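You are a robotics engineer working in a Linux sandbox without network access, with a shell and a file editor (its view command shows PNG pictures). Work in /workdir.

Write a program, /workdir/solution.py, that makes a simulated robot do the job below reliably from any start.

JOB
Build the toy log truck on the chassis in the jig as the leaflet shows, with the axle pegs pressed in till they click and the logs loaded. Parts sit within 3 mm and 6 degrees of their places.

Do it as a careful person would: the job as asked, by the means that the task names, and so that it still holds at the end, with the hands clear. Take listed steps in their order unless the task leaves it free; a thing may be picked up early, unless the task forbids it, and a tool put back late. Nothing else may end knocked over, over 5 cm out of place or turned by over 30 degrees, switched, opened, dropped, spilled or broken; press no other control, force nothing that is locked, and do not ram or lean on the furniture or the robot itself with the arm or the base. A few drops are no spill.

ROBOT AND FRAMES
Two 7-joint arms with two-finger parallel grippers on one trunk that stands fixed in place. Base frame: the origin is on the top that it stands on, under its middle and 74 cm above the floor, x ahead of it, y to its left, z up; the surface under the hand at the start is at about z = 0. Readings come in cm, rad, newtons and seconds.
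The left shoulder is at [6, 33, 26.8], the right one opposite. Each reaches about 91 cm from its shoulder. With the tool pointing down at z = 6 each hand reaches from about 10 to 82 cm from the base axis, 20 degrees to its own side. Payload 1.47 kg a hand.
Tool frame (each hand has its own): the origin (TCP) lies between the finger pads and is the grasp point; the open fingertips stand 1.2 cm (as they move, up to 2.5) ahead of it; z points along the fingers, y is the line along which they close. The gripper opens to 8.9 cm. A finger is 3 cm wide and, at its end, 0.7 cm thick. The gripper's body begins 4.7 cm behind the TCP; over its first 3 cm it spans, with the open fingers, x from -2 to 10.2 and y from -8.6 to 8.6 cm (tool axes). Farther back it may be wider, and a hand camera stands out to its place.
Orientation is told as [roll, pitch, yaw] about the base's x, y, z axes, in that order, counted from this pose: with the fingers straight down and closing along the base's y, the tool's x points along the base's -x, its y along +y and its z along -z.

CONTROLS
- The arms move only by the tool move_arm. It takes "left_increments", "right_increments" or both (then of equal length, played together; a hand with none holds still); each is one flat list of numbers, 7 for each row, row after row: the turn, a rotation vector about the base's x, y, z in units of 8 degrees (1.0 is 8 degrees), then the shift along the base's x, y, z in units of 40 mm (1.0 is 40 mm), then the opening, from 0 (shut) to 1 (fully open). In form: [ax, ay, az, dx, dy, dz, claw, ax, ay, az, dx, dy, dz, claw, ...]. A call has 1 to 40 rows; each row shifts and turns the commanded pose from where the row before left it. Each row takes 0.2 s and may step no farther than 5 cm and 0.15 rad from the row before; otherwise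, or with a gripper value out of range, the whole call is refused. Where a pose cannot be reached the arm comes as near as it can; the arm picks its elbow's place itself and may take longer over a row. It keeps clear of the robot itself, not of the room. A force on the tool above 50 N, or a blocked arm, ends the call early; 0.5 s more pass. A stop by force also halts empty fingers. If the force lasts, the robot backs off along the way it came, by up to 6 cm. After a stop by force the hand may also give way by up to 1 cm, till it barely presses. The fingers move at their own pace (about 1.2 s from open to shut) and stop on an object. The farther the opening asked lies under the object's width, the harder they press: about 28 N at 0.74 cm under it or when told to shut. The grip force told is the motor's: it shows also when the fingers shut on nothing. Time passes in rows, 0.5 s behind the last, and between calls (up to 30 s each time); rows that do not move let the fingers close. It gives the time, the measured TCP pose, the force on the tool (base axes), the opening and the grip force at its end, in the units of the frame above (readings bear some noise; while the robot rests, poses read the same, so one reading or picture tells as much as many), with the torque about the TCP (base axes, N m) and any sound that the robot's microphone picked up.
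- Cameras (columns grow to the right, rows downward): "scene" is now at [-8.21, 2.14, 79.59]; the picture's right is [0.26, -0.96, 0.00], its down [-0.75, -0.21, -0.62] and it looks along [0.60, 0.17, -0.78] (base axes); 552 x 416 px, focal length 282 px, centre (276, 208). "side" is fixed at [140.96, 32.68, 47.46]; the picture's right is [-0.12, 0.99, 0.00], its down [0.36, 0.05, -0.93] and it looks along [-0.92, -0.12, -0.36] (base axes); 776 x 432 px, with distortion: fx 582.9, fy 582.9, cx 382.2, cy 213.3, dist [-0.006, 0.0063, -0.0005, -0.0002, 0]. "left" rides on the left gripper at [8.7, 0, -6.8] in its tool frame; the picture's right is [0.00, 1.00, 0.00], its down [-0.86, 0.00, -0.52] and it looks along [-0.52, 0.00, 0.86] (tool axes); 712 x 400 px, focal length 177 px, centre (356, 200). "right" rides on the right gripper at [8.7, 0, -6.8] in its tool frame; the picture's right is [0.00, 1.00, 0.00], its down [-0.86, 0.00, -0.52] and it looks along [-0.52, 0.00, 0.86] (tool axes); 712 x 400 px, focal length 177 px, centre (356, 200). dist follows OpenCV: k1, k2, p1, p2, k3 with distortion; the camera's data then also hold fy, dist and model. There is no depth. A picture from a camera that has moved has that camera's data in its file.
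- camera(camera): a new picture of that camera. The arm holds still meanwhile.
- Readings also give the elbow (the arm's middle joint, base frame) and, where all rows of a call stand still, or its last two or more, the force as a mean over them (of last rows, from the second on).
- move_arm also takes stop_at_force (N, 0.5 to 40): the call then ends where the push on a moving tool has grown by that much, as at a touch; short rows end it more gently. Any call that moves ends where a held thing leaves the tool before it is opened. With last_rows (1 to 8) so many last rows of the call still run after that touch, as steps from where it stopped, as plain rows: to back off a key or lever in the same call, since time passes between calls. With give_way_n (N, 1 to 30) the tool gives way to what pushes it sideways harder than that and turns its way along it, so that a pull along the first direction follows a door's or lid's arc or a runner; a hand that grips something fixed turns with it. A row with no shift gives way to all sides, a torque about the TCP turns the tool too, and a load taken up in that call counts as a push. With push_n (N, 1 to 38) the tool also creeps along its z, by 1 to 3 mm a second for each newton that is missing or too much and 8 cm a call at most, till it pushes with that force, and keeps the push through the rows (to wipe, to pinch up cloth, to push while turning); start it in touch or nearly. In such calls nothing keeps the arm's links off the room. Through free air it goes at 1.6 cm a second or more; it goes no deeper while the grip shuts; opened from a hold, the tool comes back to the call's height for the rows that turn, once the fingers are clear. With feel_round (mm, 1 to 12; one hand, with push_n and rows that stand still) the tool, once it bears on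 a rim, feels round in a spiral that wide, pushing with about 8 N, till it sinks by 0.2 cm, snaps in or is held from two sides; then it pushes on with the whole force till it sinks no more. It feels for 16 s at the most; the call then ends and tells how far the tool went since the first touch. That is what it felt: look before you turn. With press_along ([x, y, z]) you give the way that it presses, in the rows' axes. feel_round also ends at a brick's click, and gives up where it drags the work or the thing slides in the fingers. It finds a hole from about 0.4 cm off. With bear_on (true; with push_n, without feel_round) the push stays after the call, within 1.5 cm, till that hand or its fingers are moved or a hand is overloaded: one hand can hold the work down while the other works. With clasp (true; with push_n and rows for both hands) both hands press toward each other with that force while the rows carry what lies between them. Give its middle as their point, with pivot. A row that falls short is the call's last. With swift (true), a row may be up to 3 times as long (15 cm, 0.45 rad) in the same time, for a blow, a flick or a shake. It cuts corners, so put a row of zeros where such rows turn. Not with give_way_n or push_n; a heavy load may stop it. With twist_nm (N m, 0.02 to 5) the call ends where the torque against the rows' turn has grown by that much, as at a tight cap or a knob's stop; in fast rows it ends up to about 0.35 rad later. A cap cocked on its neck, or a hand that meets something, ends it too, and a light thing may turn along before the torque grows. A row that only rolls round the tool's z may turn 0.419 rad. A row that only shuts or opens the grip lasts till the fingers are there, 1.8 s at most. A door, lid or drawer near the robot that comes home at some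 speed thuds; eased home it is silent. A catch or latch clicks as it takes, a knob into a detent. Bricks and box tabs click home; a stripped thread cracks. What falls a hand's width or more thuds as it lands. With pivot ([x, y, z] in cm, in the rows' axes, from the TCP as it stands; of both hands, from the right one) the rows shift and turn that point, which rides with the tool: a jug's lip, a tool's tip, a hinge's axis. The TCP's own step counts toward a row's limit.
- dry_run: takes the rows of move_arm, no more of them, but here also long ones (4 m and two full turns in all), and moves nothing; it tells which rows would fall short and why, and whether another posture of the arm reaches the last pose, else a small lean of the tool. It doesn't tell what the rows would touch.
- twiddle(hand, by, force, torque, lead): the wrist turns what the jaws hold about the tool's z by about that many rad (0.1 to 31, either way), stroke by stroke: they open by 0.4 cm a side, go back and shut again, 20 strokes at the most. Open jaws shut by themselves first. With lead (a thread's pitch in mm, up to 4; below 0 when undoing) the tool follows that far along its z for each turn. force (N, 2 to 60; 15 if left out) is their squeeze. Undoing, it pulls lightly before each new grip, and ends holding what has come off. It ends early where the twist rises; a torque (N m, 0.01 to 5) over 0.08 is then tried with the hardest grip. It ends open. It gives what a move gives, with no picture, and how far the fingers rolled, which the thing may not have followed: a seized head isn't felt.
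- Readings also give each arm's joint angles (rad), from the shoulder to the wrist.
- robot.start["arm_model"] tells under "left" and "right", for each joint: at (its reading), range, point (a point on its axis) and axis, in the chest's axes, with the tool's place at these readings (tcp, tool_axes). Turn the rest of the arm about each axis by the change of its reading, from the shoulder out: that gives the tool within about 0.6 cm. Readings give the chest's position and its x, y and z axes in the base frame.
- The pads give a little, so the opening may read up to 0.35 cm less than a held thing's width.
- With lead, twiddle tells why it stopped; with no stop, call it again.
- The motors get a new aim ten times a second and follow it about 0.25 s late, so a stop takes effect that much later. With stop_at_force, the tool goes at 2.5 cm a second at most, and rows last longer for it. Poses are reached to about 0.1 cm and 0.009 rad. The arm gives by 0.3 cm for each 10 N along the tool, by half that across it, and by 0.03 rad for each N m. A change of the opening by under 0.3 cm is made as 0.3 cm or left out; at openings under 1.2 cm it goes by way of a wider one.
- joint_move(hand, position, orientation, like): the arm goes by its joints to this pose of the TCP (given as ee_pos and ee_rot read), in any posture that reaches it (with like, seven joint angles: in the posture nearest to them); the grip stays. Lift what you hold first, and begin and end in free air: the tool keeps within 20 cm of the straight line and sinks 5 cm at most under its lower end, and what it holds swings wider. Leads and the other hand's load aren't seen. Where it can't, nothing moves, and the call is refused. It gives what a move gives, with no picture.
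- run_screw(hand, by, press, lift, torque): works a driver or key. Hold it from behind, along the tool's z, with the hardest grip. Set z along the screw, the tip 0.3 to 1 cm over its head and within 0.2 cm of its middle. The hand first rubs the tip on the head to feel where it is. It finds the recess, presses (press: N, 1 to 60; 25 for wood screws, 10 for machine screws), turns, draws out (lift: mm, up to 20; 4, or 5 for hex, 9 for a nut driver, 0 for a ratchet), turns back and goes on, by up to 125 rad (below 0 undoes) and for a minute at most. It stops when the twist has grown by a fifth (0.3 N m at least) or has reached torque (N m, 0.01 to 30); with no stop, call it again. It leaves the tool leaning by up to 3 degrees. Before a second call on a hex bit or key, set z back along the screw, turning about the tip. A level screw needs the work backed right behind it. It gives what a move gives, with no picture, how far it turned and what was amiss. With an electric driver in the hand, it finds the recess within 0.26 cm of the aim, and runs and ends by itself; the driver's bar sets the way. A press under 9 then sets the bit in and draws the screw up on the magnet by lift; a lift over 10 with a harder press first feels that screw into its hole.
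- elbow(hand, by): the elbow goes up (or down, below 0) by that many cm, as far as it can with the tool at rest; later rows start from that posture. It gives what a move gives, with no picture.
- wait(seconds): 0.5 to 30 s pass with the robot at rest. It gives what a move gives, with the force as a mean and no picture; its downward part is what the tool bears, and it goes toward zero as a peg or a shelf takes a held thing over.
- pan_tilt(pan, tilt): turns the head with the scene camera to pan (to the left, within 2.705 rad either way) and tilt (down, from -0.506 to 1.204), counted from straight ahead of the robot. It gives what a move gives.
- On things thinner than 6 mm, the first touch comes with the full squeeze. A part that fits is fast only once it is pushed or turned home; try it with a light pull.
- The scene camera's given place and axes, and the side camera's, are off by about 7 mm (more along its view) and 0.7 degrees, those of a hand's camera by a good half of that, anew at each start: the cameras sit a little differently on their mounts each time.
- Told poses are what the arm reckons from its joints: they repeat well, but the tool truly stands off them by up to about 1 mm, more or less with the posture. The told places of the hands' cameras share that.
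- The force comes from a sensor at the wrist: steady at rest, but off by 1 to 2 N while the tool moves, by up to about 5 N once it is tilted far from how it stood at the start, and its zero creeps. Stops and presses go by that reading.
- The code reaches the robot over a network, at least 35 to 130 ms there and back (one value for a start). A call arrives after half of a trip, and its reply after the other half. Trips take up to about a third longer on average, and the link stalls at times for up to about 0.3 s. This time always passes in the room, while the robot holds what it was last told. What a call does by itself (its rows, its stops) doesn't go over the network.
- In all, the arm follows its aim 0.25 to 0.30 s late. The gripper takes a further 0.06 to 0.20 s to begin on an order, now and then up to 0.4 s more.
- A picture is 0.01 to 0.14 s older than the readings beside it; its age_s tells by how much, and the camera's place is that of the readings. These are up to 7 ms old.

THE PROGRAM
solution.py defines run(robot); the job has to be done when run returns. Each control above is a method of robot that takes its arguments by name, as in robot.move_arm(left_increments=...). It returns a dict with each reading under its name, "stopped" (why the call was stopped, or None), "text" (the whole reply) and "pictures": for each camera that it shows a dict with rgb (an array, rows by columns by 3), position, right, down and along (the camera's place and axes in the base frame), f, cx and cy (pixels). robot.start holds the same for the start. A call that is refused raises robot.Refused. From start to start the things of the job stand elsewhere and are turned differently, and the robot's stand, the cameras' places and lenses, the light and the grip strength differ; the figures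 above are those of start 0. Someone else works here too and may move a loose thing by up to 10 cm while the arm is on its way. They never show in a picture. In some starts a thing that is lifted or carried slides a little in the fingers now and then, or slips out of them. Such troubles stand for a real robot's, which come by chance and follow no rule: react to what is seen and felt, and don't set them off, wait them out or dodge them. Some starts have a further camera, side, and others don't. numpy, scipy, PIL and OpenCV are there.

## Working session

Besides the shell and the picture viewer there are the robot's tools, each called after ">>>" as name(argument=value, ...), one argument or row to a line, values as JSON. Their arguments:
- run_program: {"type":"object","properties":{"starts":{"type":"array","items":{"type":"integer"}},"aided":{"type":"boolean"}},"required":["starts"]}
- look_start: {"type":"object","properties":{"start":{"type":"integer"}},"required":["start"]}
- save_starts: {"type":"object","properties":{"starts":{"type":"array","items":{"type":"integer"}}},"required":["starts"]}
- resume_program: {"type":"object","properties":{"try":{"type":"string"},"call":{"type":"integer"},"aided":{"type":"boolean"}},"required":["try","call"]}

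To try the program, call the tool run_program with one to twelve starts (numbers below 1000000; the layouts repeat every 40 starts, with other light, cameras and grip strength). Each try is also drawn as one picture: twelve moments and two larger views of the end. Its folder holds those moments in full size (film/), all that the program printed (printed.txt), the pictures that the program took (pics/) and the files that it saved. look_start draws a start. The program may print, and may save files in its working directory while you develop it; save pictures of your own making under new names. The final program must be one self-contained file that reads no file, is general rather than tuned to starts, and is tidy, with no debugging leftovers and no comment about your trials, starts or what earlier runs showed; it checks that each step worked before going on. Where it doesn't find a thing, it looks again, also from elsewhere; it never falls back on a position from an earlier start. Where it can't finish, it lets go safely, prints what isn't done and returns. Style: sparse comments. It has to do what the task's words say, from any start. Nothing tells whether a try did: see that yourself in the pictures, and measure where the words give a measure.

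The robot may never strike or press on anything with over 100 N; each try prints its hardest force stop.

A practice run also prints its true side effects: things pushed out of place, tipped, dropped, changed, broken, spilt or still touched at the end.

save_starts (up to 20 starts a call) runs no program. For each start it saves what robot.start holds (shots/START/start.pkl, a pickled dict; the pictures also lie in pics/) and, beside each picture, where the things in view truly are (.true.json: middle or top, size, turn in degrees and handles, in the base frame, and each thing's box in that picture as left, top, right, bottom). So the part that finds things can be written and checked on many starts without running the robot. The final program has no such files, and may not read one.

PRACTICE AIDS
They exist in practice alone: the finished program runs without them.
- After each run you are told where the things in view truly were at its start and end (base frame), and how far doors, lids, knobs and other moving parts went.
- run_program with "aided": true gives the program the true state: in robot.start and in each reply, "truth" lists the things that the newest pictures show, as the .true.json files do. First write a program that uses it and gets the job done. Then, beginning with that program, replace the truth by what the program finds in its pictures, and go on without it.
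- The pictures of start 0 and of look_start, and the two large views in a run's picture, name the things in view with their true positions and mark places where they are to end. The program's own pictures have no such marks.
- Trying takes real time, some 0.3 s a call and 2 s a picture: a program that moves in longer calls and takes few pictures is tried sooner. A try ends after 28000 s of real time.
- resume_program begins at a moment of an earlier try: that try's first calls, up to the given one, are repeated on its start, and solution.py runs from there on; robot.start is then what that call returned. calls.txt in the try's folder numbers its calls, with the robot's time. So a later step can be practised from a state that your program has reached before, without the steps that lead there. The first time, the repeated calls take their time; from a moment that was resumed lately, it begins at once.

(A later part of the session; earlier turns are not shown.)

```bash
cd /workdir; cat dev/a_geom.py dev/b_model.py
```

```text
import itertools

import cv2
import numpy as np
from scipy.optimize import least_squares
from scipy.spatial.transform import Rotation

X, Y, Z = np.eye(3)
inv = np.linalg.inv
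norm = np.linalg.norm


# ---------------------------------------------------------------- poses (4 x 4, cm)

def unit(v):
    v = np.asarray(v, float)
    return v / np.maximum(norm(v, axis=-1, keepdims=True), 1e-12)


def rot(vector):
    return Rotation.from_rotvec(vector).as_matrix()


def rotvec(matrix):
    return Rotation.from_matrix(matrix[:3, :3]).as_rotvec()


def pose(place=(0, 0, 0), turn=np.eye(3)):
    T = np.eye(4)
    T[:3, :3], T[:3, 3] = turn, place
    return T


def about(axis, degrees):
    return rot(np.radians(degrees) * np.asarray(axis, float))


def apply(T, points):
    return np.asarray(points, float) @ T[:3, :3].T + T[:3, 3]


def shifted(T, by):
    return pose(T[:3, 3] + by, T[:3, :3])


def nudged(T, step):
    return pose(T[:3, 3] + step[:3], rot(step[3:6]) @ T[:3, :3])


def offset(T, origin):
    return np.r_[T[:3, 3] - origin[:3, 3], rotvec(T[:3, :3] @ origin[:3, :3].T)]


def turn_onto(a, b):
    axis = np.cross(a, b)
    return rot(unit(axis) * np.arctan2(norm(axis), np.dot(a, b)))


def angle(a, b):
    return np.degrees(np.arccos(np.clip(np.dot(unit(a), unit(b)), -1, 1)))


def hand_axes(heading, lean=0.0):
    """Tool axes with the camera toward `heading` and the fingers leaning that way by `lean`."""
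    return about(Z, heading) @ about(Y, -lean) @ np.diag([1.0, -1.0, -1.0])


# ---------------------------------------------------------------- shapes of the kit

PAINT = {'table': (165, 168, 178), 'board': (78, 102, 130), 'jig': (112, 140, 168),
         'chassis': (205, 138, 100), 'hole': (28, 18, 14), 'wheel': (92, 66, 54),
         'peg': (222, 210, 188), 'stake': (182, 76, 56), 'log': (186, 160, 128),
         'cab': (208, 190, 160), 'finger': (30, 30, 32), 'hand': (190, 190, 195)}
PAINTS = list(PAINT)


def box(paint, xs, ys, zs):
    low, high = np.sort([xs, ys, zs], axis=1).T
    return [(False, pose((low + high) / 2), (high - low) / 2, PAINTS.index(paint))]


def turned(paint, outline, at=np.eye(4)):
    """A turned part along z; the outline is a list of (height, radius)."""
    return [(True, at @ pose(Z * (z0 + z1) / 2), np.array([r0, r1, (z1 - z0) / 2]), PAINTS.index(paint))
            for (z0, r0), (z1, r1) in zip(outline, outline[1:]) if z1 > z0]


def spot(paint, radius, place, facing):
    return turned(paint, [(-0.01, radius), (0.01, radius)], along(place, facing))


def along(place, axis):
    axis = unit(axis)
    return pose(place, turn_onto(Z, axis) if axis[2] > -0.999 else about(X, 180))


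def placed(shape, T):
    return [(round_, T @ own, size, paint) for round_, own, size, paint in shape]


def cradle(x, y):
    shape = []
    for s in SIDES:
        shape += box('jig', (x + s * 1.4, x + s * 2.15), (y - 0.7, y + 0.7), (BOARD, 1.82))
        shape += box('jig', (x - 1.2, x + 1.2), (y + s * 0.75, y + s * 1.2), (BOARD, 1.87))
    return shape


def chassis():
    shape = box('chassis', (-10.5, 10.5), (-3.8, 3.8), (3.0, DECK))
    shape += box('chassis', (-10.0, 0.0), (-0.14, 0.14), (DECK, DECK + 0.68))
    for x in (4.2, 8.2):
        shape += turned('peg', [(DECK, 0.33), (6.38, 0.33), (6.55, 0.18)], pose((x, 0, 0)))
    for x, s in itertools.product((-9, -1), SIDES):
        shape += spot('hole', 0.395, (x, 3 * s, DECK), Z)
    return shape


def landmarks():
    shape = chassis() + box('board', (-19.5, 14.47), (-34.97, 34.97), (0, BOARD))
    return shape + box('jig', (-7.0, 1.5), (-32.48, -23.98), (BOARD, 2.7))


def fittings():
    shape = []
    for s in SIDES:
        shape += box('jig', (-3.2, 3.2), (3.82 * s, 4.36 * s), (BOARD, 3.55))
        shape += box('jig', (10.52 * s, 11.4 * s), (-2.0, 2.0), (BOARD, 3.55))
        for x in (6.5, 11.5):
            shape += box('jig', (x - 0.85, x + 0.85), (15.8 * s, 18.6 * s), (BOARD, 3.18))
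        for x, y in ((-6.4, 4.6), (6.4, 4.6), (-8, 18), (0, 18)):
            shape += cradle(x, y * s)
    return shape


def cab_shape():
    shape = box('cab', (-3.9, 3.9), (-2.5, 2.5), (0, 2.6)) + box('cab', (-3.9, 0.3), (-2.5, 2.5), (2.6, 5.8))
    for s in SIDES:
        shape += spot('hole', 1.09, (-1.8, 2.5 * s, 4.0), Y) + spot('stake', 0.52, (3.9, 1.4 * s, 1.5), X)
    return shape


# The jig's frame: origin on the bench under the chassis's middle, x toward the cab's end.
BOARD, DECK, AXLE = 1.4, 5.2, 3.9
SIDES = (-1, 1)
LANDMARKS, FITTINGS = landmarks(), fittings()
JIG = LANDMARKS + FITTINGS

# Round parts have their axis along z; a peg's and a stake's origin is at its shoulder.
SHAPES = {
    'wheel': turned('wheel', [(-0.7, 2.29), (-0.5, 2.49), (0.5, 2.49), (0.7, 2.29)])
    + spot('hole', 0.37, 0.7 * Z, Z) + spot('hole', 0.37, -0.7 * Z, Z),
    'peg': turned('peg', [(-3.4, 0.18), (-3.23, 0.335), (0, 0.335), (0, 0.73), (0.87, 0.73), (1.1, 0.5)]),
    'stake': turned('stake', [(-1.1, 0.18), (-0.93, 0.335), (0, 0.335), (0, 0.59), (4.03, 0.59), (4.3, 0.4)]),
    'log': turned('log', [(-5.7, 0.97), (-5.57, 1.09), (5.57, 1.09), (5.7, 0.97)]),
    'cab': cab_shape()}
HOLDERS = {
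    'wheel': [along((x, 18 * s, AXLE), s * Y) for s in SIDES for x in (-8, 0)],
    'peg': [along((x, 19 * s, 3.21), s * Y) for s in SIDES for x in (6.5, 11.5)],
    'stake': [pose((x, y, 2.7)) for y in (-25.5, -31) for x in (0, -5.5)],
    'log': [along((x, y, 2.5), X) for x, y in ((-6.95, 25.4), (-6.95, 30.9), (7.52, 28.4))]}
STEPS = ([('wheel', along((x, 4.6 * s, AXLE), s * Y)) for s in SIDES for x in (-6.4, 6.4)]
         + [('peg', along((x, 5.35 * s, AXLE), s * Y)) for s in SIDES[::-1] for x in (-6.4, 6.4)]
         + [('cab', pose((6.2, 0, DECK)))]
         + [('stake', pose((x, 3 * s, DECK))) for s in SIDES[::-1] for x in (-1, -9)]
         + [('log', along((-5, y, z), X)) for y, z in ((-1.27, 6.3), (1.27, 6.3), (0, 8.1))])


def finger_reach(width):
    """How far the fingertips stand ahead of the TCP at this opening."""
    return np.sqrt(5.5 ** 2 - (width / 2 - 0.9) ** 2) - 3.0


def gripper(width):
    tip = finger_reach(width)
    shape = box('hand', (-2.0, 2.0), (-4.5, 4.5), (-7.7, -4.7))
    for s in SIDES:
        for wide, inner, outer, back, front in ((1.5, 0, 0.7, 4.2, 0), (1.5, 0.7, 1.3, 4.2, 2.0),
                                                (1.7, 0.3, 2.0, 5.5, 3.7), (1.7, 1.0, 3.4, 7.0, 5.2),
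                                                (1.7, 2.0, 4.2, 10.5, 6.6)):
            shape += box('finger', (-wide, wide), s * (width / 2 + np.array([inner, outer])),
                         (tip - back, tip - front))
    return shape


WRIST = (box('hand', (-3.8, 3.8), (-5.2, 5.2), (-15, -7.7)) + box('hand', (-4.5, 4.5), (-4.5, 4.5), (-29, -15))
         + box('hand', (6.0, 10.2), (-2.3, 2.3), (-10, -5.2)))
```

```bash
cd /workdir; cat dev/c_vision.py dev/d_find.py
```

```text
# ---------------------------------------------------------------- seeing

def tone(rgb):
    """Log colour in which light and shade count for less than hue."""
    r, g, b = np.moveaxis(np.log(np.maximum(rgb, 0) + 10.0), -1, 0)
    return np.stack([(r + g + b) / 4, r - b, 1.5 * (g - (r + b) / 2)], -1)


class View:
    def __init__(self, picture, mount=np.eye(4)):
        axes = np.column_stack([picture['right'], picture['down'], picture['along']])
        self.told = pose(picture['position'], Rotation.from_matrix(axes).as_matrix())
        self.eye = self.told @ mount
        self.rgb = np.ascontiguousarray(picture['rgb'], np.float32)
        self.f = np.array([picture['f'], picture.get('fy', picture['f'])], float)
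        self.centre = np.array([picture['cx'], picture['cy']], float) - 0.5
        self.size = np.array(self.rgb.shape[1::-1])

    def project(self, points):
        local = (points - self.eye[:3, 3]) @ self.eye[:3, :3]
        depth = local[..., 2]
        return local[..., :2] / np.maximum(depth, 0.1)[..., None] * self.f + self.centre, depth

    def rays(self, pixels):
        flat = (pixels - self.centre) / self.f
        return np.concatenate([flat, np.ones_like(flat[..., :1])], -1) @ self.eye[:3, :3].T

    def shows(self, pixels, depth, margin=2):
        return (depth > 1) & (pixels > margin).all(-1) & (pixels < self.size - 1 - margin).all(-1)

    def sample(self, pixels, image=None):
        pixels = pixels.astype(np.float32)
        return cv2.remap(self.rgb if image is None else image, pixels[..., 0], pixels[..., 1],
                         cv2.INTER_LINEAR, borderMode=cv2.BORDER_REPLICATE)


def hit_box(o, d, size):
    d = np.where(np.abs(d) < 1e-9, 1e-9, d)
    near, far = -o / d - size / np.abs(d), -o / d + size / np.abs(d)
    t = near.max(1)
    return np.where((t < far.min(1)) & (t > 0), t, np.inf), -np.eye(3)[near.argmax(1)] * np.sign(d)


def hit_cone(o, d, size):
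    r0, r1, half = size
    slope = (r1 - r0) / (2 * half)
    r = (r0 + r1) / 2 + slope * o[2]
    a = d[:, 0] ** 2 + d[:, 1] ** 2 - (slope * d[:, 2]) ** 2
    b = d[:, :2] @ o[:2] - r * slope * d[:, 2]
    root = b * b - a * (o[:2] @ o[:2] - r * r)
    t = (-b - np.sqrt(np.abs(root))) / np.where(np.abs(a) < 1e-12, 1e-12, a)
    p = o + t[:, None] * d
    t = np.where((root > 0) & (np.abs(p[:, 2]) <= half) & (t > 0), t, np.inf)
    normal = unit(np.column_stack([unit(p[:, :2]), np.full(len(p), -slope)]))
    if abs(o[2]) > half:
        end = np.sign(o[2])
        cap = (end * half - o[2]) / np.where(np.abs(d[:, 2]) < 1e-9, 1e-9, d[:, 2])
        on = (cap > 0) & (norm(o[:2] + cap[:, None] * d[:, :2], axis=1) <= (r1 if end > 0 else r0))
        t[on], normal[on] = cap[on], end * Z
    return t, normal


def cast(solids, origin, rays):
    """Depth, paint and surface normal of the first thing that each ray meets."""
    depth = np.where(rays[:, 2] < -1e-3, -origin[2] / np.minimum(rays[:, 2], -1e-3), 1e4)
    paint, normal = np.zeros(len(rays), int), np.tile(Z, (len(rays), 1))
    ways = unit(rays)
    for round_, T, size, own in solids:
        to = T[:3, 3] - origin
        near = np.flatnonzero(to @ to - (ways @ to) ** 2 < size @ size)
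        if len(near):
            t, n = (hit_cone if round_ else hit_box)(-to @ T[:3, :3], rays[near] @ T[:3, :3], size)
            first = t < depth[near]
            near = near[first]
            depth[near], paint[near], normal[near] = t[first], own, n[first] @ T[:3, :3].T
    return depth, paint, normal


def looks(paint, normal):
    return np.array(list(PAINT.values()), float)[paint] * (0.68 + 0.32 * normal[:, 2:])


def outlines(solids, view, spacing):
    """Points and tangents along the edges and silhouettes of some solids."""
    points, tangents = [], []
    for round_, T, size, _ in solids:
        eye = (view.eye[:3, 3] - T[:3, 3]) @ T[:3, :3]
        step = spacing * max(norm(eye), 8.0) / view.f[0]
        lines, own, ways = [], [], []
        if round_:
            r0, r1, half = size
            for r, z in ((r0, -half), (r1, half))[int(half < 0.02):]:
                a = np.linspace(0, 2 * np.pi, max(10, int(2 * np.pi * r / step)), endpoint=False)
                own.append(np.column_stack([r * np.cos(a), r * np.sin(a), np.full(len(a), z)]))
                ways.append(np.column_stack([-np.sin(a), np.cos(a), 0 * a]))
            ratio = ((r0 + r1) / 2 + (r1 - r0) / (2 * half) * eye[2]) / max(norm(eye[:2]), 1e-6)
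            if abs(ratio) < 1 and half > 0.02:
                for a in np.arctan2(eye[1], eye[0]) + np.arccos(ratio) * np.array(SIDES):
                    out = np.array([np.cos(a), np.sin(a), 0])
                    lines.append((r0 * out - half * Z, r1 * out + half * Z))
        else:
            for k, a, b in itertools.product(range(3), SIDES, SIDES):
                corner = np.roll([1.0, a, b], k) * size
                if (eye * np.sign(corner) > size)[np.arange(3) != k].any():
                    lines.append((corner - 2 * size[k] * np.eye(3)[k], corner))
        for a, b in lines:
            n = max(1, int(norm(b - a) / step))
            own.append(a + np.outer((np.arange(n) + 0.5) / n, b - a))
            ways.append(np.tile(unit(b - a), (n, 1)))
        if own:
            points.append(apply(T, np.vstack(own)))
            tangents.append(np.vstack(ways) @ T[:3, :3].T)
    return np.vstack(points), np.vstack(tangents)


class Edges:
    """The edges of `solids` that a view should show, and where its picture has them."""

    def __init__(self, view, solids, others, reach, spacing=2.5, on_fingers=False):
        points, tangents = outlines(solids, view, spacing)
        pixels, depth = view.project(points)
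        way = view.project(points + 0.01 * tangents)[0] - pixels
        keep = view.shows(pixels, depth) & (norm(way, axis=1) * depth > 0.002 * view.f[0])
        points, pixels, depth = points[keep], pixels[keep], depth[keep]
        across = unit(way[keep])[:, ::-1] * (1, -1)
        rays = view.rays(np.vstack([pixels + s * across for s in (-1.3, 1.3, -0.1, 0.1, -3.0, 3.0)]))
        far, paint, normal = (a.reshape(6, len(points), *a.shape[1:])
                              for a in cast(solids + others, view.eye[:3, 3], rays))
        near, wide, close = (tone(looks(paint[k + 1], normal[k + 1])) - tone(looks(paint[k], normal[k]))
                             for k in (0, 4, 2))
        keep = (norm(near, axis=1) > 0.13) & (far[2:4].min(0) > depth - 0.15)
        keep &= ((unit(near) * unit(close)).sum(1) > 0.7) & (norm(close, axis=1) > 0.5 * norm(near, axis=1))
        if not on_fingers:
            keep &= (paint < PAINTS.index('finger')).all(0)
        self.view, self.points, self.pixels, self.across = view, points[keep], pixels[keep], across[keep]
        self.shift = self.weight = np.zeros(0)
        if keep.any():
            self.search(near[keep], reach)
            self.weight *= np.where((unit(near) * unit(wide)).sum(1)[keep] > 0.7, 1.0, 0.4)

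    def search(self, contrast, reach):
        steps = np.arange(-2 * reach - 6, 2 * reach + 7) / 2
        line = self.pixels[:, None] + steps[:, None] * self.across[:, None]
        side = self.across[:, None, ::-1] * (0.8, -0.8)
        colour = sum(self.view.sample(line + s * side) for s in (-1, 0, 1)) / 3
        tones = tone(colour)
        rise = tones[:, 4:] - tones[:, :-4]
        match = (rise * unit(contrast)[:, None]).sum(-1)
        match *= np.clip(match / (norm(rise, axis=-1) + 1e-6), 0, 1)
        match = (match / norm(contrast, axis=1)[:, None])[:, 4:-4]
        score = np.tanh(match) * np.exp(-0.5 * (steps[6:-6] / (0.9 * reach + 0.5)) ** 2)
        rows, best = np.arange(len(score))[:, None], score.argmax(1)[:, None]
        self.weight = np.clip((match[rows, best][:, 0] - 0.15) / 0.35, 0, 1)
        at = best + 6
        for _ in range(2):
            part = colour[rows, at + np.arange(-4, 5)]
            slope = (np.diff(part, axis=1) * unit(part[:, -2] - part[:, 1])[:, None]).sum(-1)
            slope = np.maximum(slope - 0.3 * slope.max(1, keepdims=True), 0) + 1e-6
            middle = at[:, 0] + slope @ (np.arange(8) - 3.5) / slope.sum(1)
            at = np.clip(np.round(middle).astype(int), 4, len(steps) - 5)[:, None]
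        self.shift = steps[0] + middle / 2

    def terms(self, motion, centre):
        """Residuals (px) after moving the points by `motion`, and their slopes by shift and turn."""
        points = apply(motion, self.points)
        pixels, depth = self.view.project(points)
        residual = self.shift - ((pixels - self.pixels) * self.across).sum(1)
        pull = np.column_stack([self.across * self.view.f, -((pixels - self.view.centre) * self.across).sum(1)])
        pull = pull / np.maximum(depth, 0.1)[:, None] @ self.view.eye[:3, :3].T
        return residual, np.hstack([pull, np.cross(points - centre, pull)])


def belief(shift, turn, axes=np.eye(3)):
    """Information matrix for spreads of shift (cm) and turn (degrees) along some axes."""
    spread = np.r_[np.ones(3) * shift, np.radians(np.ones(3) * turn)]
    both = np.kron(np.eye(2), axes[:3, :3])
    return both @ np.diag(spread ** -2.0) @ both.T


def fit(shape, T, scenes, prior, reaches=(4, 2, 1.5), spacing=2.5, held=False, guess=None):
    """Pose of a shape in (view, other solids) pairs, and the share of its edges found there."""
    expected, T = T, T if guess is None else guess
    support = 0.0
    for reach in reaches:
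        start = T
        found = [Edges(view, placed(shape, T), others, reach, spacing, held) for view, others in scenes]
        weight = np.concatenate([e.weight for e in found])
        if len(weight) < 6:
            return T, 0.0
        for scale in np.geomspace(reach, max(0.4, reach / 4), 5):
            residual, slopes = map(np.concatenate, zip(*[e.terms(T @ inv(start), T[:3, 3]) for e in found]))
            w = weight / (1 + (residual / scale) ** 2) ** 2 * 1.5 / max(1.0, scale) ** 2
            T = nudged(T, np.linalg.solve(slopes.T * w @ slopes + prior,
                                          slopes.T @ (w * residual) - prior @ offset(T, expected)))
        support = np.mean(np.minimum(1, 2.5 * weight) * np.exp(-(residual / 1.2) ** 4))
    return T, support


def rough_jig(views):
    """The jig's pose in the base frame to a centimetre or two, from the colours on the bench."""
    xs, ys = np.meshgrid(np.arange(-30.0, 140), np.arange(-100.0, 110), indexing='ij')
    total, count = np.zeros(xs.shape), np.zeros(xs.shape)
    for view in views:
        pixels, depth = view.project(np.dstack([xs, ys, np.full(xs.shape, 3.0)]))
        colour = view.sample(pixels, cv2.GaussianBlur(view.rgb, None, 0.8))
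        seen = view.shows(pixels, depth) & (colour.max(-1) > 45)
        warmth = tone(colour)[..., 1]
        total += np.clip(warmth - np.median(warmth[seen]), -0.6, 0.6) * seen
        count += seen
    bench = (total / np.maximum(count, 1)).astype(np.float32)
    plan = np.zeros((91, 91, 2), np.float32)
    for (x0, x1), (y0, y1), warmth in (((-23, 17), (-38, 38), 0), ((-19, 14), (-35, 35), -0.35),
                                       ((-10, 10), (-4, 4), 0.7), ((-12, -2), (25, 31), 0.1),
                                       ((2, 13), (27, 29), 0.2)):
        plan[45 + x0:46 + x1, 45 + y0:46 + y1] = warmth, 1
    best = (-1.0, None)
    for yaw in range(0, 360, 3):
        warmth, mask = cv2.split(cv2.warpAffine(plan, cv2.getRotationMatrix2D((45, 45), yaw, 1), (91, 91)))
        warmth = warmth - mask * warmth.sum() / mask.sum()
        mean, square, match = (cv2.matchTemplate(a, b, cv2.TM_CCORR)
                               for a, b in ((bench, mask), (bench ** 2, mask), (bench, warmth)))
        match /= np.sqrt(np.maximum(square - mean ** 2 / mask.sum(), 0.005 * mask.sum())) * norm(warmth)
        i, j = np.unravel_index(match.argmax(), match.shape)
        if match[i, j] > best[0]:
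            best = match[i, j], pose((xs[i + 45, 0], ys[0, j + 45], 0), about(Z, yaw))
    return best
```

```bash
cd /workdir; cat dev/kin0.py dev/exp0.py tmp/lib.py tmp/truth.py tmp/show.py; cat solution.py | tail -120
```

```text
import pickle, time
import numpy as np
from scipy.spatial.transform import Rotation as Ro
R0=np.diag([-1.,1,-1])
def unit(v):
    v=np.asarray(v,float);return v/np.linalg.norm(v)
def rot(v): return Ro.from_rotvec(v).as_matrix()
def rvec(R): return Ro.from_matrix(R).as_rotvec()
class Chain:
    def __init__(s,start,hand):
        m=start['arm_model'][hand]
        C=np.array(start['chest axes']).T;c=np.array(start['chest position'])
        s.q0=np.array(m['at']);s.lim=np.array(m['range'])
        s.pt=np.array(m['point'])@C.T+c;s.ax=np.array([unit(a) for a in np.array(m['axis'])@C.T])
        s.tcp=C@m['tcp']+c;s.R=C@np.array(m['tool_axes']).T
        s.K=[np.cross(np.eye(3),a) for a in s.ax]
    def fk(s,q):
        R=np.eye(3);t=np.zeros(3);P=[];A=[]
        for i,d in enumerate(q-s.q0):
            P.append(R@s.pt[i]+t);A.append(R@s.ax[i])
            K=s.K[i];Ri=np.eye(3)+np.sin(d)*K+(1-np.cos(d))*K@K
            t=t+R@(s.pt[i]-Ri@s.pt[i]);R=R@Ri
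        return R@s.tcp+t,R@s.R,np.array(P),np.array(A)
    def ik(s,p,R,q,n=100):
        q=np.array(q,float)
        for _ in range(n):
            p1,R1,P,A=s.fk(q)
            e=np.r_[(p-p1)/30,rvec(R@R1.T)]
            if np.linalg.norm(e)<1e-4: break
            J=np.vstack([np.cross(A,p1-P).T/30,A.T])
            dq=J.T@np.linalg.solve(J@J.T+1e-3*np.eye(6),e)
            q=np.clip(q+dq*min(1,.3/np.abs(dq).max()),s.lim[:,0]+.05,s.lim[:,1]-.05)
        return q,np.linalg.norm(e)
def pose(r,h):
    return np.array(r[h+'_ee_pos']),Ro.from_euler('xyz',r[h+'_ee_rot']).as_matrix()@R0
def eul(R): return [float(a) for a in Ro.from_matrix(R@R0.T).as_euler('xyz')]
def tool(heading,tilt=0):
    "heading: direction of tool +x (deg); tilt>0: fingers lean toward +x"
    h=np.radians(heading);t=np.radians(tilt)
    d=np.array([np.cos(h),np.sin(h),0]);up=np.array([0,0,1.])
    z=-up*np.cos(t)+d*np.sin(t);x=d*np.cos(t)+up*np.sin(t)
    return np.c_[x,np.cross(z,x),z]
def rows(p0,Ra,p1,Rb,g,step=3.,turn=.12):
    w=rvec(Rb@Ra.T);n=int(max(1,np.ceil(np.linalg.norm(p1-p0)/step),np.ceil(np.linalg.norm(w)/turn)))
    return [float(v) for v in list(w/n/np.radians(8))+list((p1-p0)/n/4)+[g]]*n
U=unit([1,1,0]);V=unit([-1,1,0]);Z=np.array([0,0,1.])
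class A:
    def __init__(s,robot):
        s.robot=robot;st=robot.start;s.log=[]
        w=np.array([t['centre'] for t in st['truth'] if 'wheel' in t['name']])
        s.O=w.mean(0)*[1,1,0]+4*U;s.ch=Chain(st,'left');s.g=1.;s.r=st
        s.p,s.R=pose(st,'left')
    def B(s,u,v,z): return s.O+u*U+v*V+z*Z
    def b(s,p): d=p-s.O;return np.array([d@U,d@V,d[2]])
    def say(s,tag):
        r=s.r;p,R=pose(r,'left');F=np.array(r['left_force'])
        snd=[l for l in r['text'].split('\n') if not l.startswith(('left_','right_','chest','head pan','t:','left joints'))]
        print(tag,'t',r['t'],'p',s.b(p).round(2),'err',(s.b(p)-s.b(s.p)).round(2),rvec(R@s.R.T).round(3),'F',np.round([F@U,F@V,F[2]],1),'w',r['left_width'],r['left_grasp_force'],r['stopped'] or '',*snd,[k for k in r if 'sound' in k or 'heard' in k])
    def jm(s,p,R,q=(0,0,0,1.5,0,1.5,0.)):
        q1,e=s.ch.ik(p,R,q)
        s.r=s.robot.joint_move(hand='left',position=[float(x) for x in p],orientation=eul(R),like=[float(x) for x in q1]);s.p,s.R=p,R;s.say('jm')
    def mv(s,p,R=None,g=None,step=3.,hold=0,tag='mv',**k):
        R=s.R if R is None else R
        if g is not None: s.g=g/8.88
        a=rows(s.p,s.R,p,R,s.g,step)+[0.,0,0,0,0,0,s.g]*hold
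        for i in range(0,len(a),280): s.r=s.robot.move_arm(left_increments=a[i:i+280],**k)
        s.p,s.R=p,R;s.say(tag)
        if s.r['stopped']: s.p,s.R=pose(s.r,'left')
    def grip(s,w):
        s.g=w/8.88;s.r=s.robot.move_arm(left_increments=[0.,0,0,0,0,0,s.g]);s.say('grip')
    def wait(s,t=.5): s.r=s.robot.wait(seconds=t);s.say('wait')
    def shot(s,n,cam='left'):
        c=s.robot.camera(camera=cam)
        s.log.append((n,c.get('truth'),dict(c['pictures'][cam]),{k:v for k,v in s.r.items() if k not in('pictures','truth')}))
        return c.get('truth')
    def tell(s,tr,name,near):
        for t in tr or []:
            if name in t['name'] and np.linalg.norm(s.b(np.array(t['centre']))-near)<6: print('   TRUE',t['name'],s.b(np.array(t['centre'])).round(2),t['yaw'],t['tilt'],t['foot_top_z'])
    def save(s): pickle.dump((s.O,s.log),open('log.pkl','wb'))
import sys,glob,pickle,time
for f in sorted(glob.glob('/workdir/dev/[a-e]_*.py')): exec(compile(open(f).read(),f,'exec'))
np.set_printoptions(precision=3,suppress=True,linewidth=170)
NOM=pose((8.64,0,-6.86),np.array([[0,-.8557,-.5174],[1,0,0],[0,-.5174,.8557]]));NOM[:3,:3]=Rotation.from_matrix(NOM[:3,:3]).as_matrix()
def draw(view,es,box=None,s=3,gam=.7):
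    x0,y0,x1,y1=box or (0,0,*view.size)
    im=cv2.resize(view.rgb[y0:y1,x0:x1,::-1].astype('u1'),None,fx=s,fy=s,interpolation=cv2.INTER_CUBIC)
    im=(255*(im/255.)**gam).astype('u1')
    for e in es:
        for p,n,d,w in zip(e.pixels,e.across,e.shift,e.weight):
            a=(p-[x0,y0]+.5)*s-.5;b=a+n*d*s
            if w>.1: cv2.line(im,tuple((a*16).astype(int)),tuple((b*16).astype(int)),(0,255,255),1,cv2.LINE_AA,4)
            cv2.circle(im,tuple((a*16).astype(int)),14,(0,255,0) if w>.1 else (0,0,255),-1,cv2.LINE_AA,4)
    return im
def sheet(ims,cols,name='/workdir/tmp/f.png'):
    h=max(i.shape[0] for i in ims);w=max(i.shape[1] for i in ims)
    ims=[cv2.copyMakeBorder(i,0,h-i.shape[0],0,w-i.shape[1],0) for i in ims]
    while len(ims)%cols: ims.append(ims[0]*0)
    cv2.imwrite(name,np.vstack([np.hstack(ims[k:k+cols]) for k in range(0,len(ims),cols)]))
import pickle,json,glob,numpy as np
def things(i):
    th={}
    for f in glob.glob(f'/workdir/shots/{i}/pics/*.true.json'):
        for t in json.load(open(f))['things']:
            th[(t['name'],tuple(t['centre']))]=t
    return list(th.values())
U=np.array([1,1,0])/2**.5;V=np.array([-1,1,0])/2**.5
def origin(i):
    w=np.array([t['centre'] for t in things(i) if 'wheel' in t['name']])
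    return w.mean(0)*[1,1,0]
if __name__=='__main__':
    import collections
    acc=collections.defaultdict(list)
    for i in range(40):
        o=origin(i)
        for t in things(i):
            d=np.array(t['centre'])-o
            p=np.array([d@U,d@V,d[2]])
            if 'cab' in t['name']: print(i,o[:2].round(2),'cab',p.round(1),t['yaw']-45,t['tilt'], 'dist L',np.hypot(t['centre'][0]-6,t['centre'][1]-33).round(1),'R',np.hypot(t['centre'][0]-6,t['centre'][1]+33).round(1))
            else: acc[(t['name'],round(p[0]/2+.13),round(p[1]/2+.13))].append(list(p)+[t['yaw'],t['tilt']])
    for k,v in sorted(acc.items()):
        v=np.array(v);print(k,len(v),v.mean(0).round(2),v.std(0).round(2))
    print([t for t in things(10)])
import pickle,numpy as np,cv2,sys,glob
run=glob.glob(f'/workdir/runs/{sys.argv[1]}*')[0]
O,log=pickle.load(open(run+'/log.pkl','rb'))
if len(sys.argv)==2: print([(i,l[0]) for i,l in enumerate(log)]);sys.exit()
x0,y0,x1,y1,s,cols=map(int,sys.argv[2].split(','))
ims=[]
for i in map(int,sys.argv[3:]):
    im=cv2.resize(log[i][2]['rgb'][y0:y1,x0:x1,::-1],None,fx=s,fy=s,interpolation=cv2.INTER_CUBIC)
    im=(255*(im/255.)**.7).astype('u1');cv2.putText(im,f'{i} {log[i][0]}',(5,18),0,.6,(0,255,255),2);ims.append(im)
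while len(ims)%cols: ims.append(ims[0]*0)
cv2.imwrite('/workdir/tmp/f.png',np.vstack([np.hstack(ims[k:k+cols]) for k in range(0,len(ims),cols)]))
R0=np.diag([-1.,1,-1])
def unit(v):
    v=np.asarray(v,float);return v/np.linalg.norm(v)
def rot(v): return Ro.from_rotvec(v).as_matrix()
def rvec(R): return Ro.from_matrix(R).as_rotvec()
class Chain:
    def __init__(s,start,hand):
        m=start['arm_model'][hand]
        C=np.array(start['chest axes']).T;c=np.array(start['chest position'])
        s.q0=np.array(m['at']);s.lim=np.array(m['range'])
        s.pt=np.array(m['point'])@C.T+c;s.ax=np.array([unit(a) for a in np.array(m['axis'])@C.T])
        s.tcp=C@m['tcp']+c;s.R=C@np.array(m['tool_axes']).T
        s.K=[np.cross(np.eye(3),a) for a in s.ax]
    def fk(s,q):
        R=np.eye(3);t=np.zeros(3);P=[];A=[]
        for i,d in enumerate(q-s.q0):
            P.append(R@s.pt[i]+t);A.append(R@s.ax[i])
            K=s.K[i];Ri=np.eye(3)+np.sin(d)*K+(1-np.cos(d))*K@K
            t=t+R@(s.pt[i]-Ri@s.pt[i]);R=R@Ri
        return R@s.tcp+t,R@s.R,np.array(P),np.array(A)
    def ik(s,p,R,q,n=100):
        q=np.array(q,float)
        for _ in range(n):
            p1,R1,P,A=s.fk(q)
            e=np.r_[(p-p1)/30,rvec(R@R1.T)]
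            if np.linalg.norm(e)<1e-4: break
            J=np.vstack([np.cross(A,p1-P).T/30,A.T])
            dq=J.T@np.linalg.solve(J@J.T+1e-3*np.eye(6),e)
            q=np.clip(q+dq*min(1,.3/np.abs(dq).max()),s.lim[:,0]+.05,s.lim[:,1]-.05)
        return q,np.linalg.norm(e)
def pose(r,h):
    return np.array(r[h+'_ee_pos']),Ro.from_euler('xyz',r[h+'_ee_rot']).as_matrix()@R0
def eul(R): return [float(a) for a in Ro.from_matrix(R@R0.T).as_euler('xyz')]
def tool(heading,tilt=0):
    "heading: direction of tool +x (deg); tilt>0: fingers lean toward +x"
    h=np.radians(heading);t=np.radians(tilt)
    d=np.array([np.cos(h),np.sin(h),0]);up=np.array([0,0,1.])
    z=-up*np.cos(t)+d*np.sin(t);x=d*np.cos(t)+up*np.sin(t)
    return np.c_[x,np.cross(z,x),z]
def rows(p0,Ra,p1,Rb,g,step=3.,turn=.12):
    w=rvec(Rb@Ra.T);n=int(max(1,np.ceil(np.linalg.norm(p1-p0)/step),np.ceil(np.linalg.norm(w)/turn)))
    return [float(v) for v in list(w/n/np.radians(8))+list((p1-p0)/n/4)+[g]]*n
U=unit([1,1,0]);V=unit([-1,1,0]);Z=np.array([0,0,1.])
class A:
    def __init__(s,robot):
        s.robot=robot;st=robot.start;s.log=[]
        w=np.array([t['centre'] for t in st['truth'] if 'wheel' in t['name']])
        s.O=w.mean(0)*[1,1,0]+4*U;s.ch=Chain(st,'left');s.g=1.;s.r=st
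        s.p,s.R=pose(st,'left')
    def B(s,u,v,z): return s.O+u*U+v*V+z*Z
    def b(s,p): d=p-s.O;return np.array([d@U,d@V,d[2]])
    def say(s,tag):
        r=s.r;p,R=pose(r,'left');F=np.array(r['left_force'])
        snd=[l for l in r['text'].split('\n') if not l.startswith(('left_','right_','chest','head pan','t:','left joints'))]
        print(tag,'t',r['t'],'p',s.b(p).round(2),'err',(s.b(p)-s.b(s.p)).round(2),rvec(R@s.R.T).round(3),'F',np.round([F@U,F@V,F[2]],1),'w',r['left_width'],r['left_grasp_force'],r['stopped'] or '',*snd,[k for k in r if 'sound' in k or 'heard' in k])
    def jm(s,p,R,q=(0,0,0,1.5,0,1.5,0.)):
        q1,e=s.ch.ik(p,R,q)
        s.r=s.robot.joint_move(hand='left',position=[float(x) for x in p],orientation=eul(R),like=[float(x) for x in q1]);s.p,s.R=p,R;s.say('jm')
    def mv(s,p,R=None,g=None,step=3.,hold=0,tag='mv',**k):
        R=s.R if R is None else R
        if g is not None: s.g=g/8.88
        a=rows(s.p,s.R,p,R,s.g,step)+[0.,0,0,0,0,0,s.g]*hold
        for i in range(0,len(a),280): s.r=s.robot.move_arm(left_increments=a[i:i+280],**k)
        s.p,s.R=p,R;s.say(tag)
        if s.r['stopped']: s.p,s.R=pose(s.r,'left')
    def grip(s,w):
        s.g=w/8.88;s.r=s.robot.move_arm(left_increments=[0.,0,0,0,0,0,s.g]);s.say('grip')
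    def wait(s,t=.5): s.r=s.robot.wait(seconds=t);s.say('wait')
    def shot(s,n,cam='left'):
        c=s.robot.camera(camera=cam)
        s.log.append((n,c.get('truth'),dict(c['pictures'][cam]),{k:v for k,v in s.r.items() if k not in('pictures','truth')}))
        return c.get('truth')
    def tell(s,tr,name,near):
        for t in tr or []:
            if name in t['name'] and np.linalg.norm(s.b(np.array(t['centre']))-near)<6: print('   TRUE',t['name'],s.b(np.array(t['centre'])).round(2),t['yaw'],t['tilt'],t['foot_top_z'])
    def save(s): pickle.dump((s.O,s.log),open('log.pkl','wb'))
def run(robot):
    a=A(robot);B=a.B
    try:
        robot.joint_move(hand='right',position=[30,-45,40],orientation=[0,0,0])
        a.jm(B(2,0,30),tool(45))
        for k,(u,v,z,h,t) in enumerate([(-20,6,12,45,-15),(-21,-3,12,45,-15)]):
            a.mv(B(u+4,v,z+6),tool(h,t));a.mv(B(u+2,v,z));a.shot('leaf')
        a.mv(B(-10,-10,16),tool(-45))
        a.wait();a.wait()
        for d in (.05,.05,.1,-.05,-.1):
            a.mv(a.p+d*U,tag=f'step{d}');a.wait()
        for (su,tu) in ((-8,-6.4),(0,6.4)):
            a.mv(B(su,-19.25,11),tool(-45),g=7);a.shot('wheel_above')
            a.mv(B(su,-19.25,5.0),step=1.5);a.shot('wheel_at')
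            a.grip(0);a.mv(B(su,-19.25,9),step=1.5);a.shot('wheel_held')
            a.mv(B(tu,-5.95,7));a.shot('wheel_over')
            a.mv(B(tu,-5.95,4.6),step=.3,stop_at_force=5);a.wait();a.shot('wheel_down')
            a.grip(5.8);a.mv(B(tu,-7,11),step=1.5);a.tell(a.shot('wheel_done'),'wheel',[tu,-4.7,4])
        for (su,tu) in ((6.5,-6.4),(11.5,6.4)):
            R=tool(-45,10)
            off=-R[:,2]*1.5+R[:,0]*1.45
            a.mv(B(su,-19.1,8)+off,R,g=3);a.shot('peg_above')
            a.mv(B(su,-19.1,3.2)+off,step=1.5);a.shot('peg_at')
            a.grip(0);a.mv(B(su,-19.1,7.5)+off,step=1.5);a.shot('peg_held')
            a.mv(B(tu,-9.5,7.5)+off);a.mv(B(tu,-9.5,3.95)+off,step=1.5);a.wait();a.tell(a.shot('peg_front'),'peg',[tu,-8,4])
            for v in (-8.8,-8.2,-7.6,-7.2,-6.8,-6.4,-6.1,-5.8,-5.6,-5.4,-5.2,-5.0,-4.8):
                a.mv(B(tu,v,3.95)+off,step=.2,hold=2,stop_at_force=35,tag=f'push{v}')
                if a.r['stopped'] or abs(np.array(a.r['left_force'])@V)>30: break
            a.tell(a.shot('peg_in'),'peg',[tu,-5,4])
            a.grip(3);a.mv(a.p+6*Z-V,step=1.5);tr=a.shot('peg_done');a.tell(tr,'peg',[tu,-5,4]);a.tell(tr,'wheel',[tu,-5,4])
        for (su,sv,tu,tv) in ((0,-25.5,-9,-3),(-5.5,-25.5,-1,-3)):
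            R=tool(-20,25)
            off=-R[:,2]*1.3
            a.mv(B(su,sv,12)+off,R,g=3);a.shot('stake_above')
            a.mv(B(su,sv,5.8)+off,step=1.5);a.shot('stake_at')
            a.grip(0);a.mv(B(su,sv,13)+off,step=1.5);a.shot('stake_held')
            a.mv(B(tu,tv,13)+off);a.mv(B(tu,tv,10.)+off,step=1);a.wait();a.tell(a.shot('stake_over'),'stake',[tu,tv,8])
            for z in (9.5,9.2,8.9,8.6,8.4,8.2,8.0,7.8):
                a.mv(B(tu,tv,z)+off,step=.2,hold=2,stop_at_force=25,tag=f'down{z}')
                if a.r['stopped'] or abs(a.r['left_force'][2])>18: break
            a.tell(a.shot('stake_in'),'stake',[tu,tv,8])
            a.grip(3);a.mv(a.p+5*Z,step=1.5);a.tell(a.shot('stake_done'),'stake',[tu,tv,8])
        a.mv(B(-2,0,16),tool(45,31),g=8.88);a.shot('top')
    finally: a.save()
```

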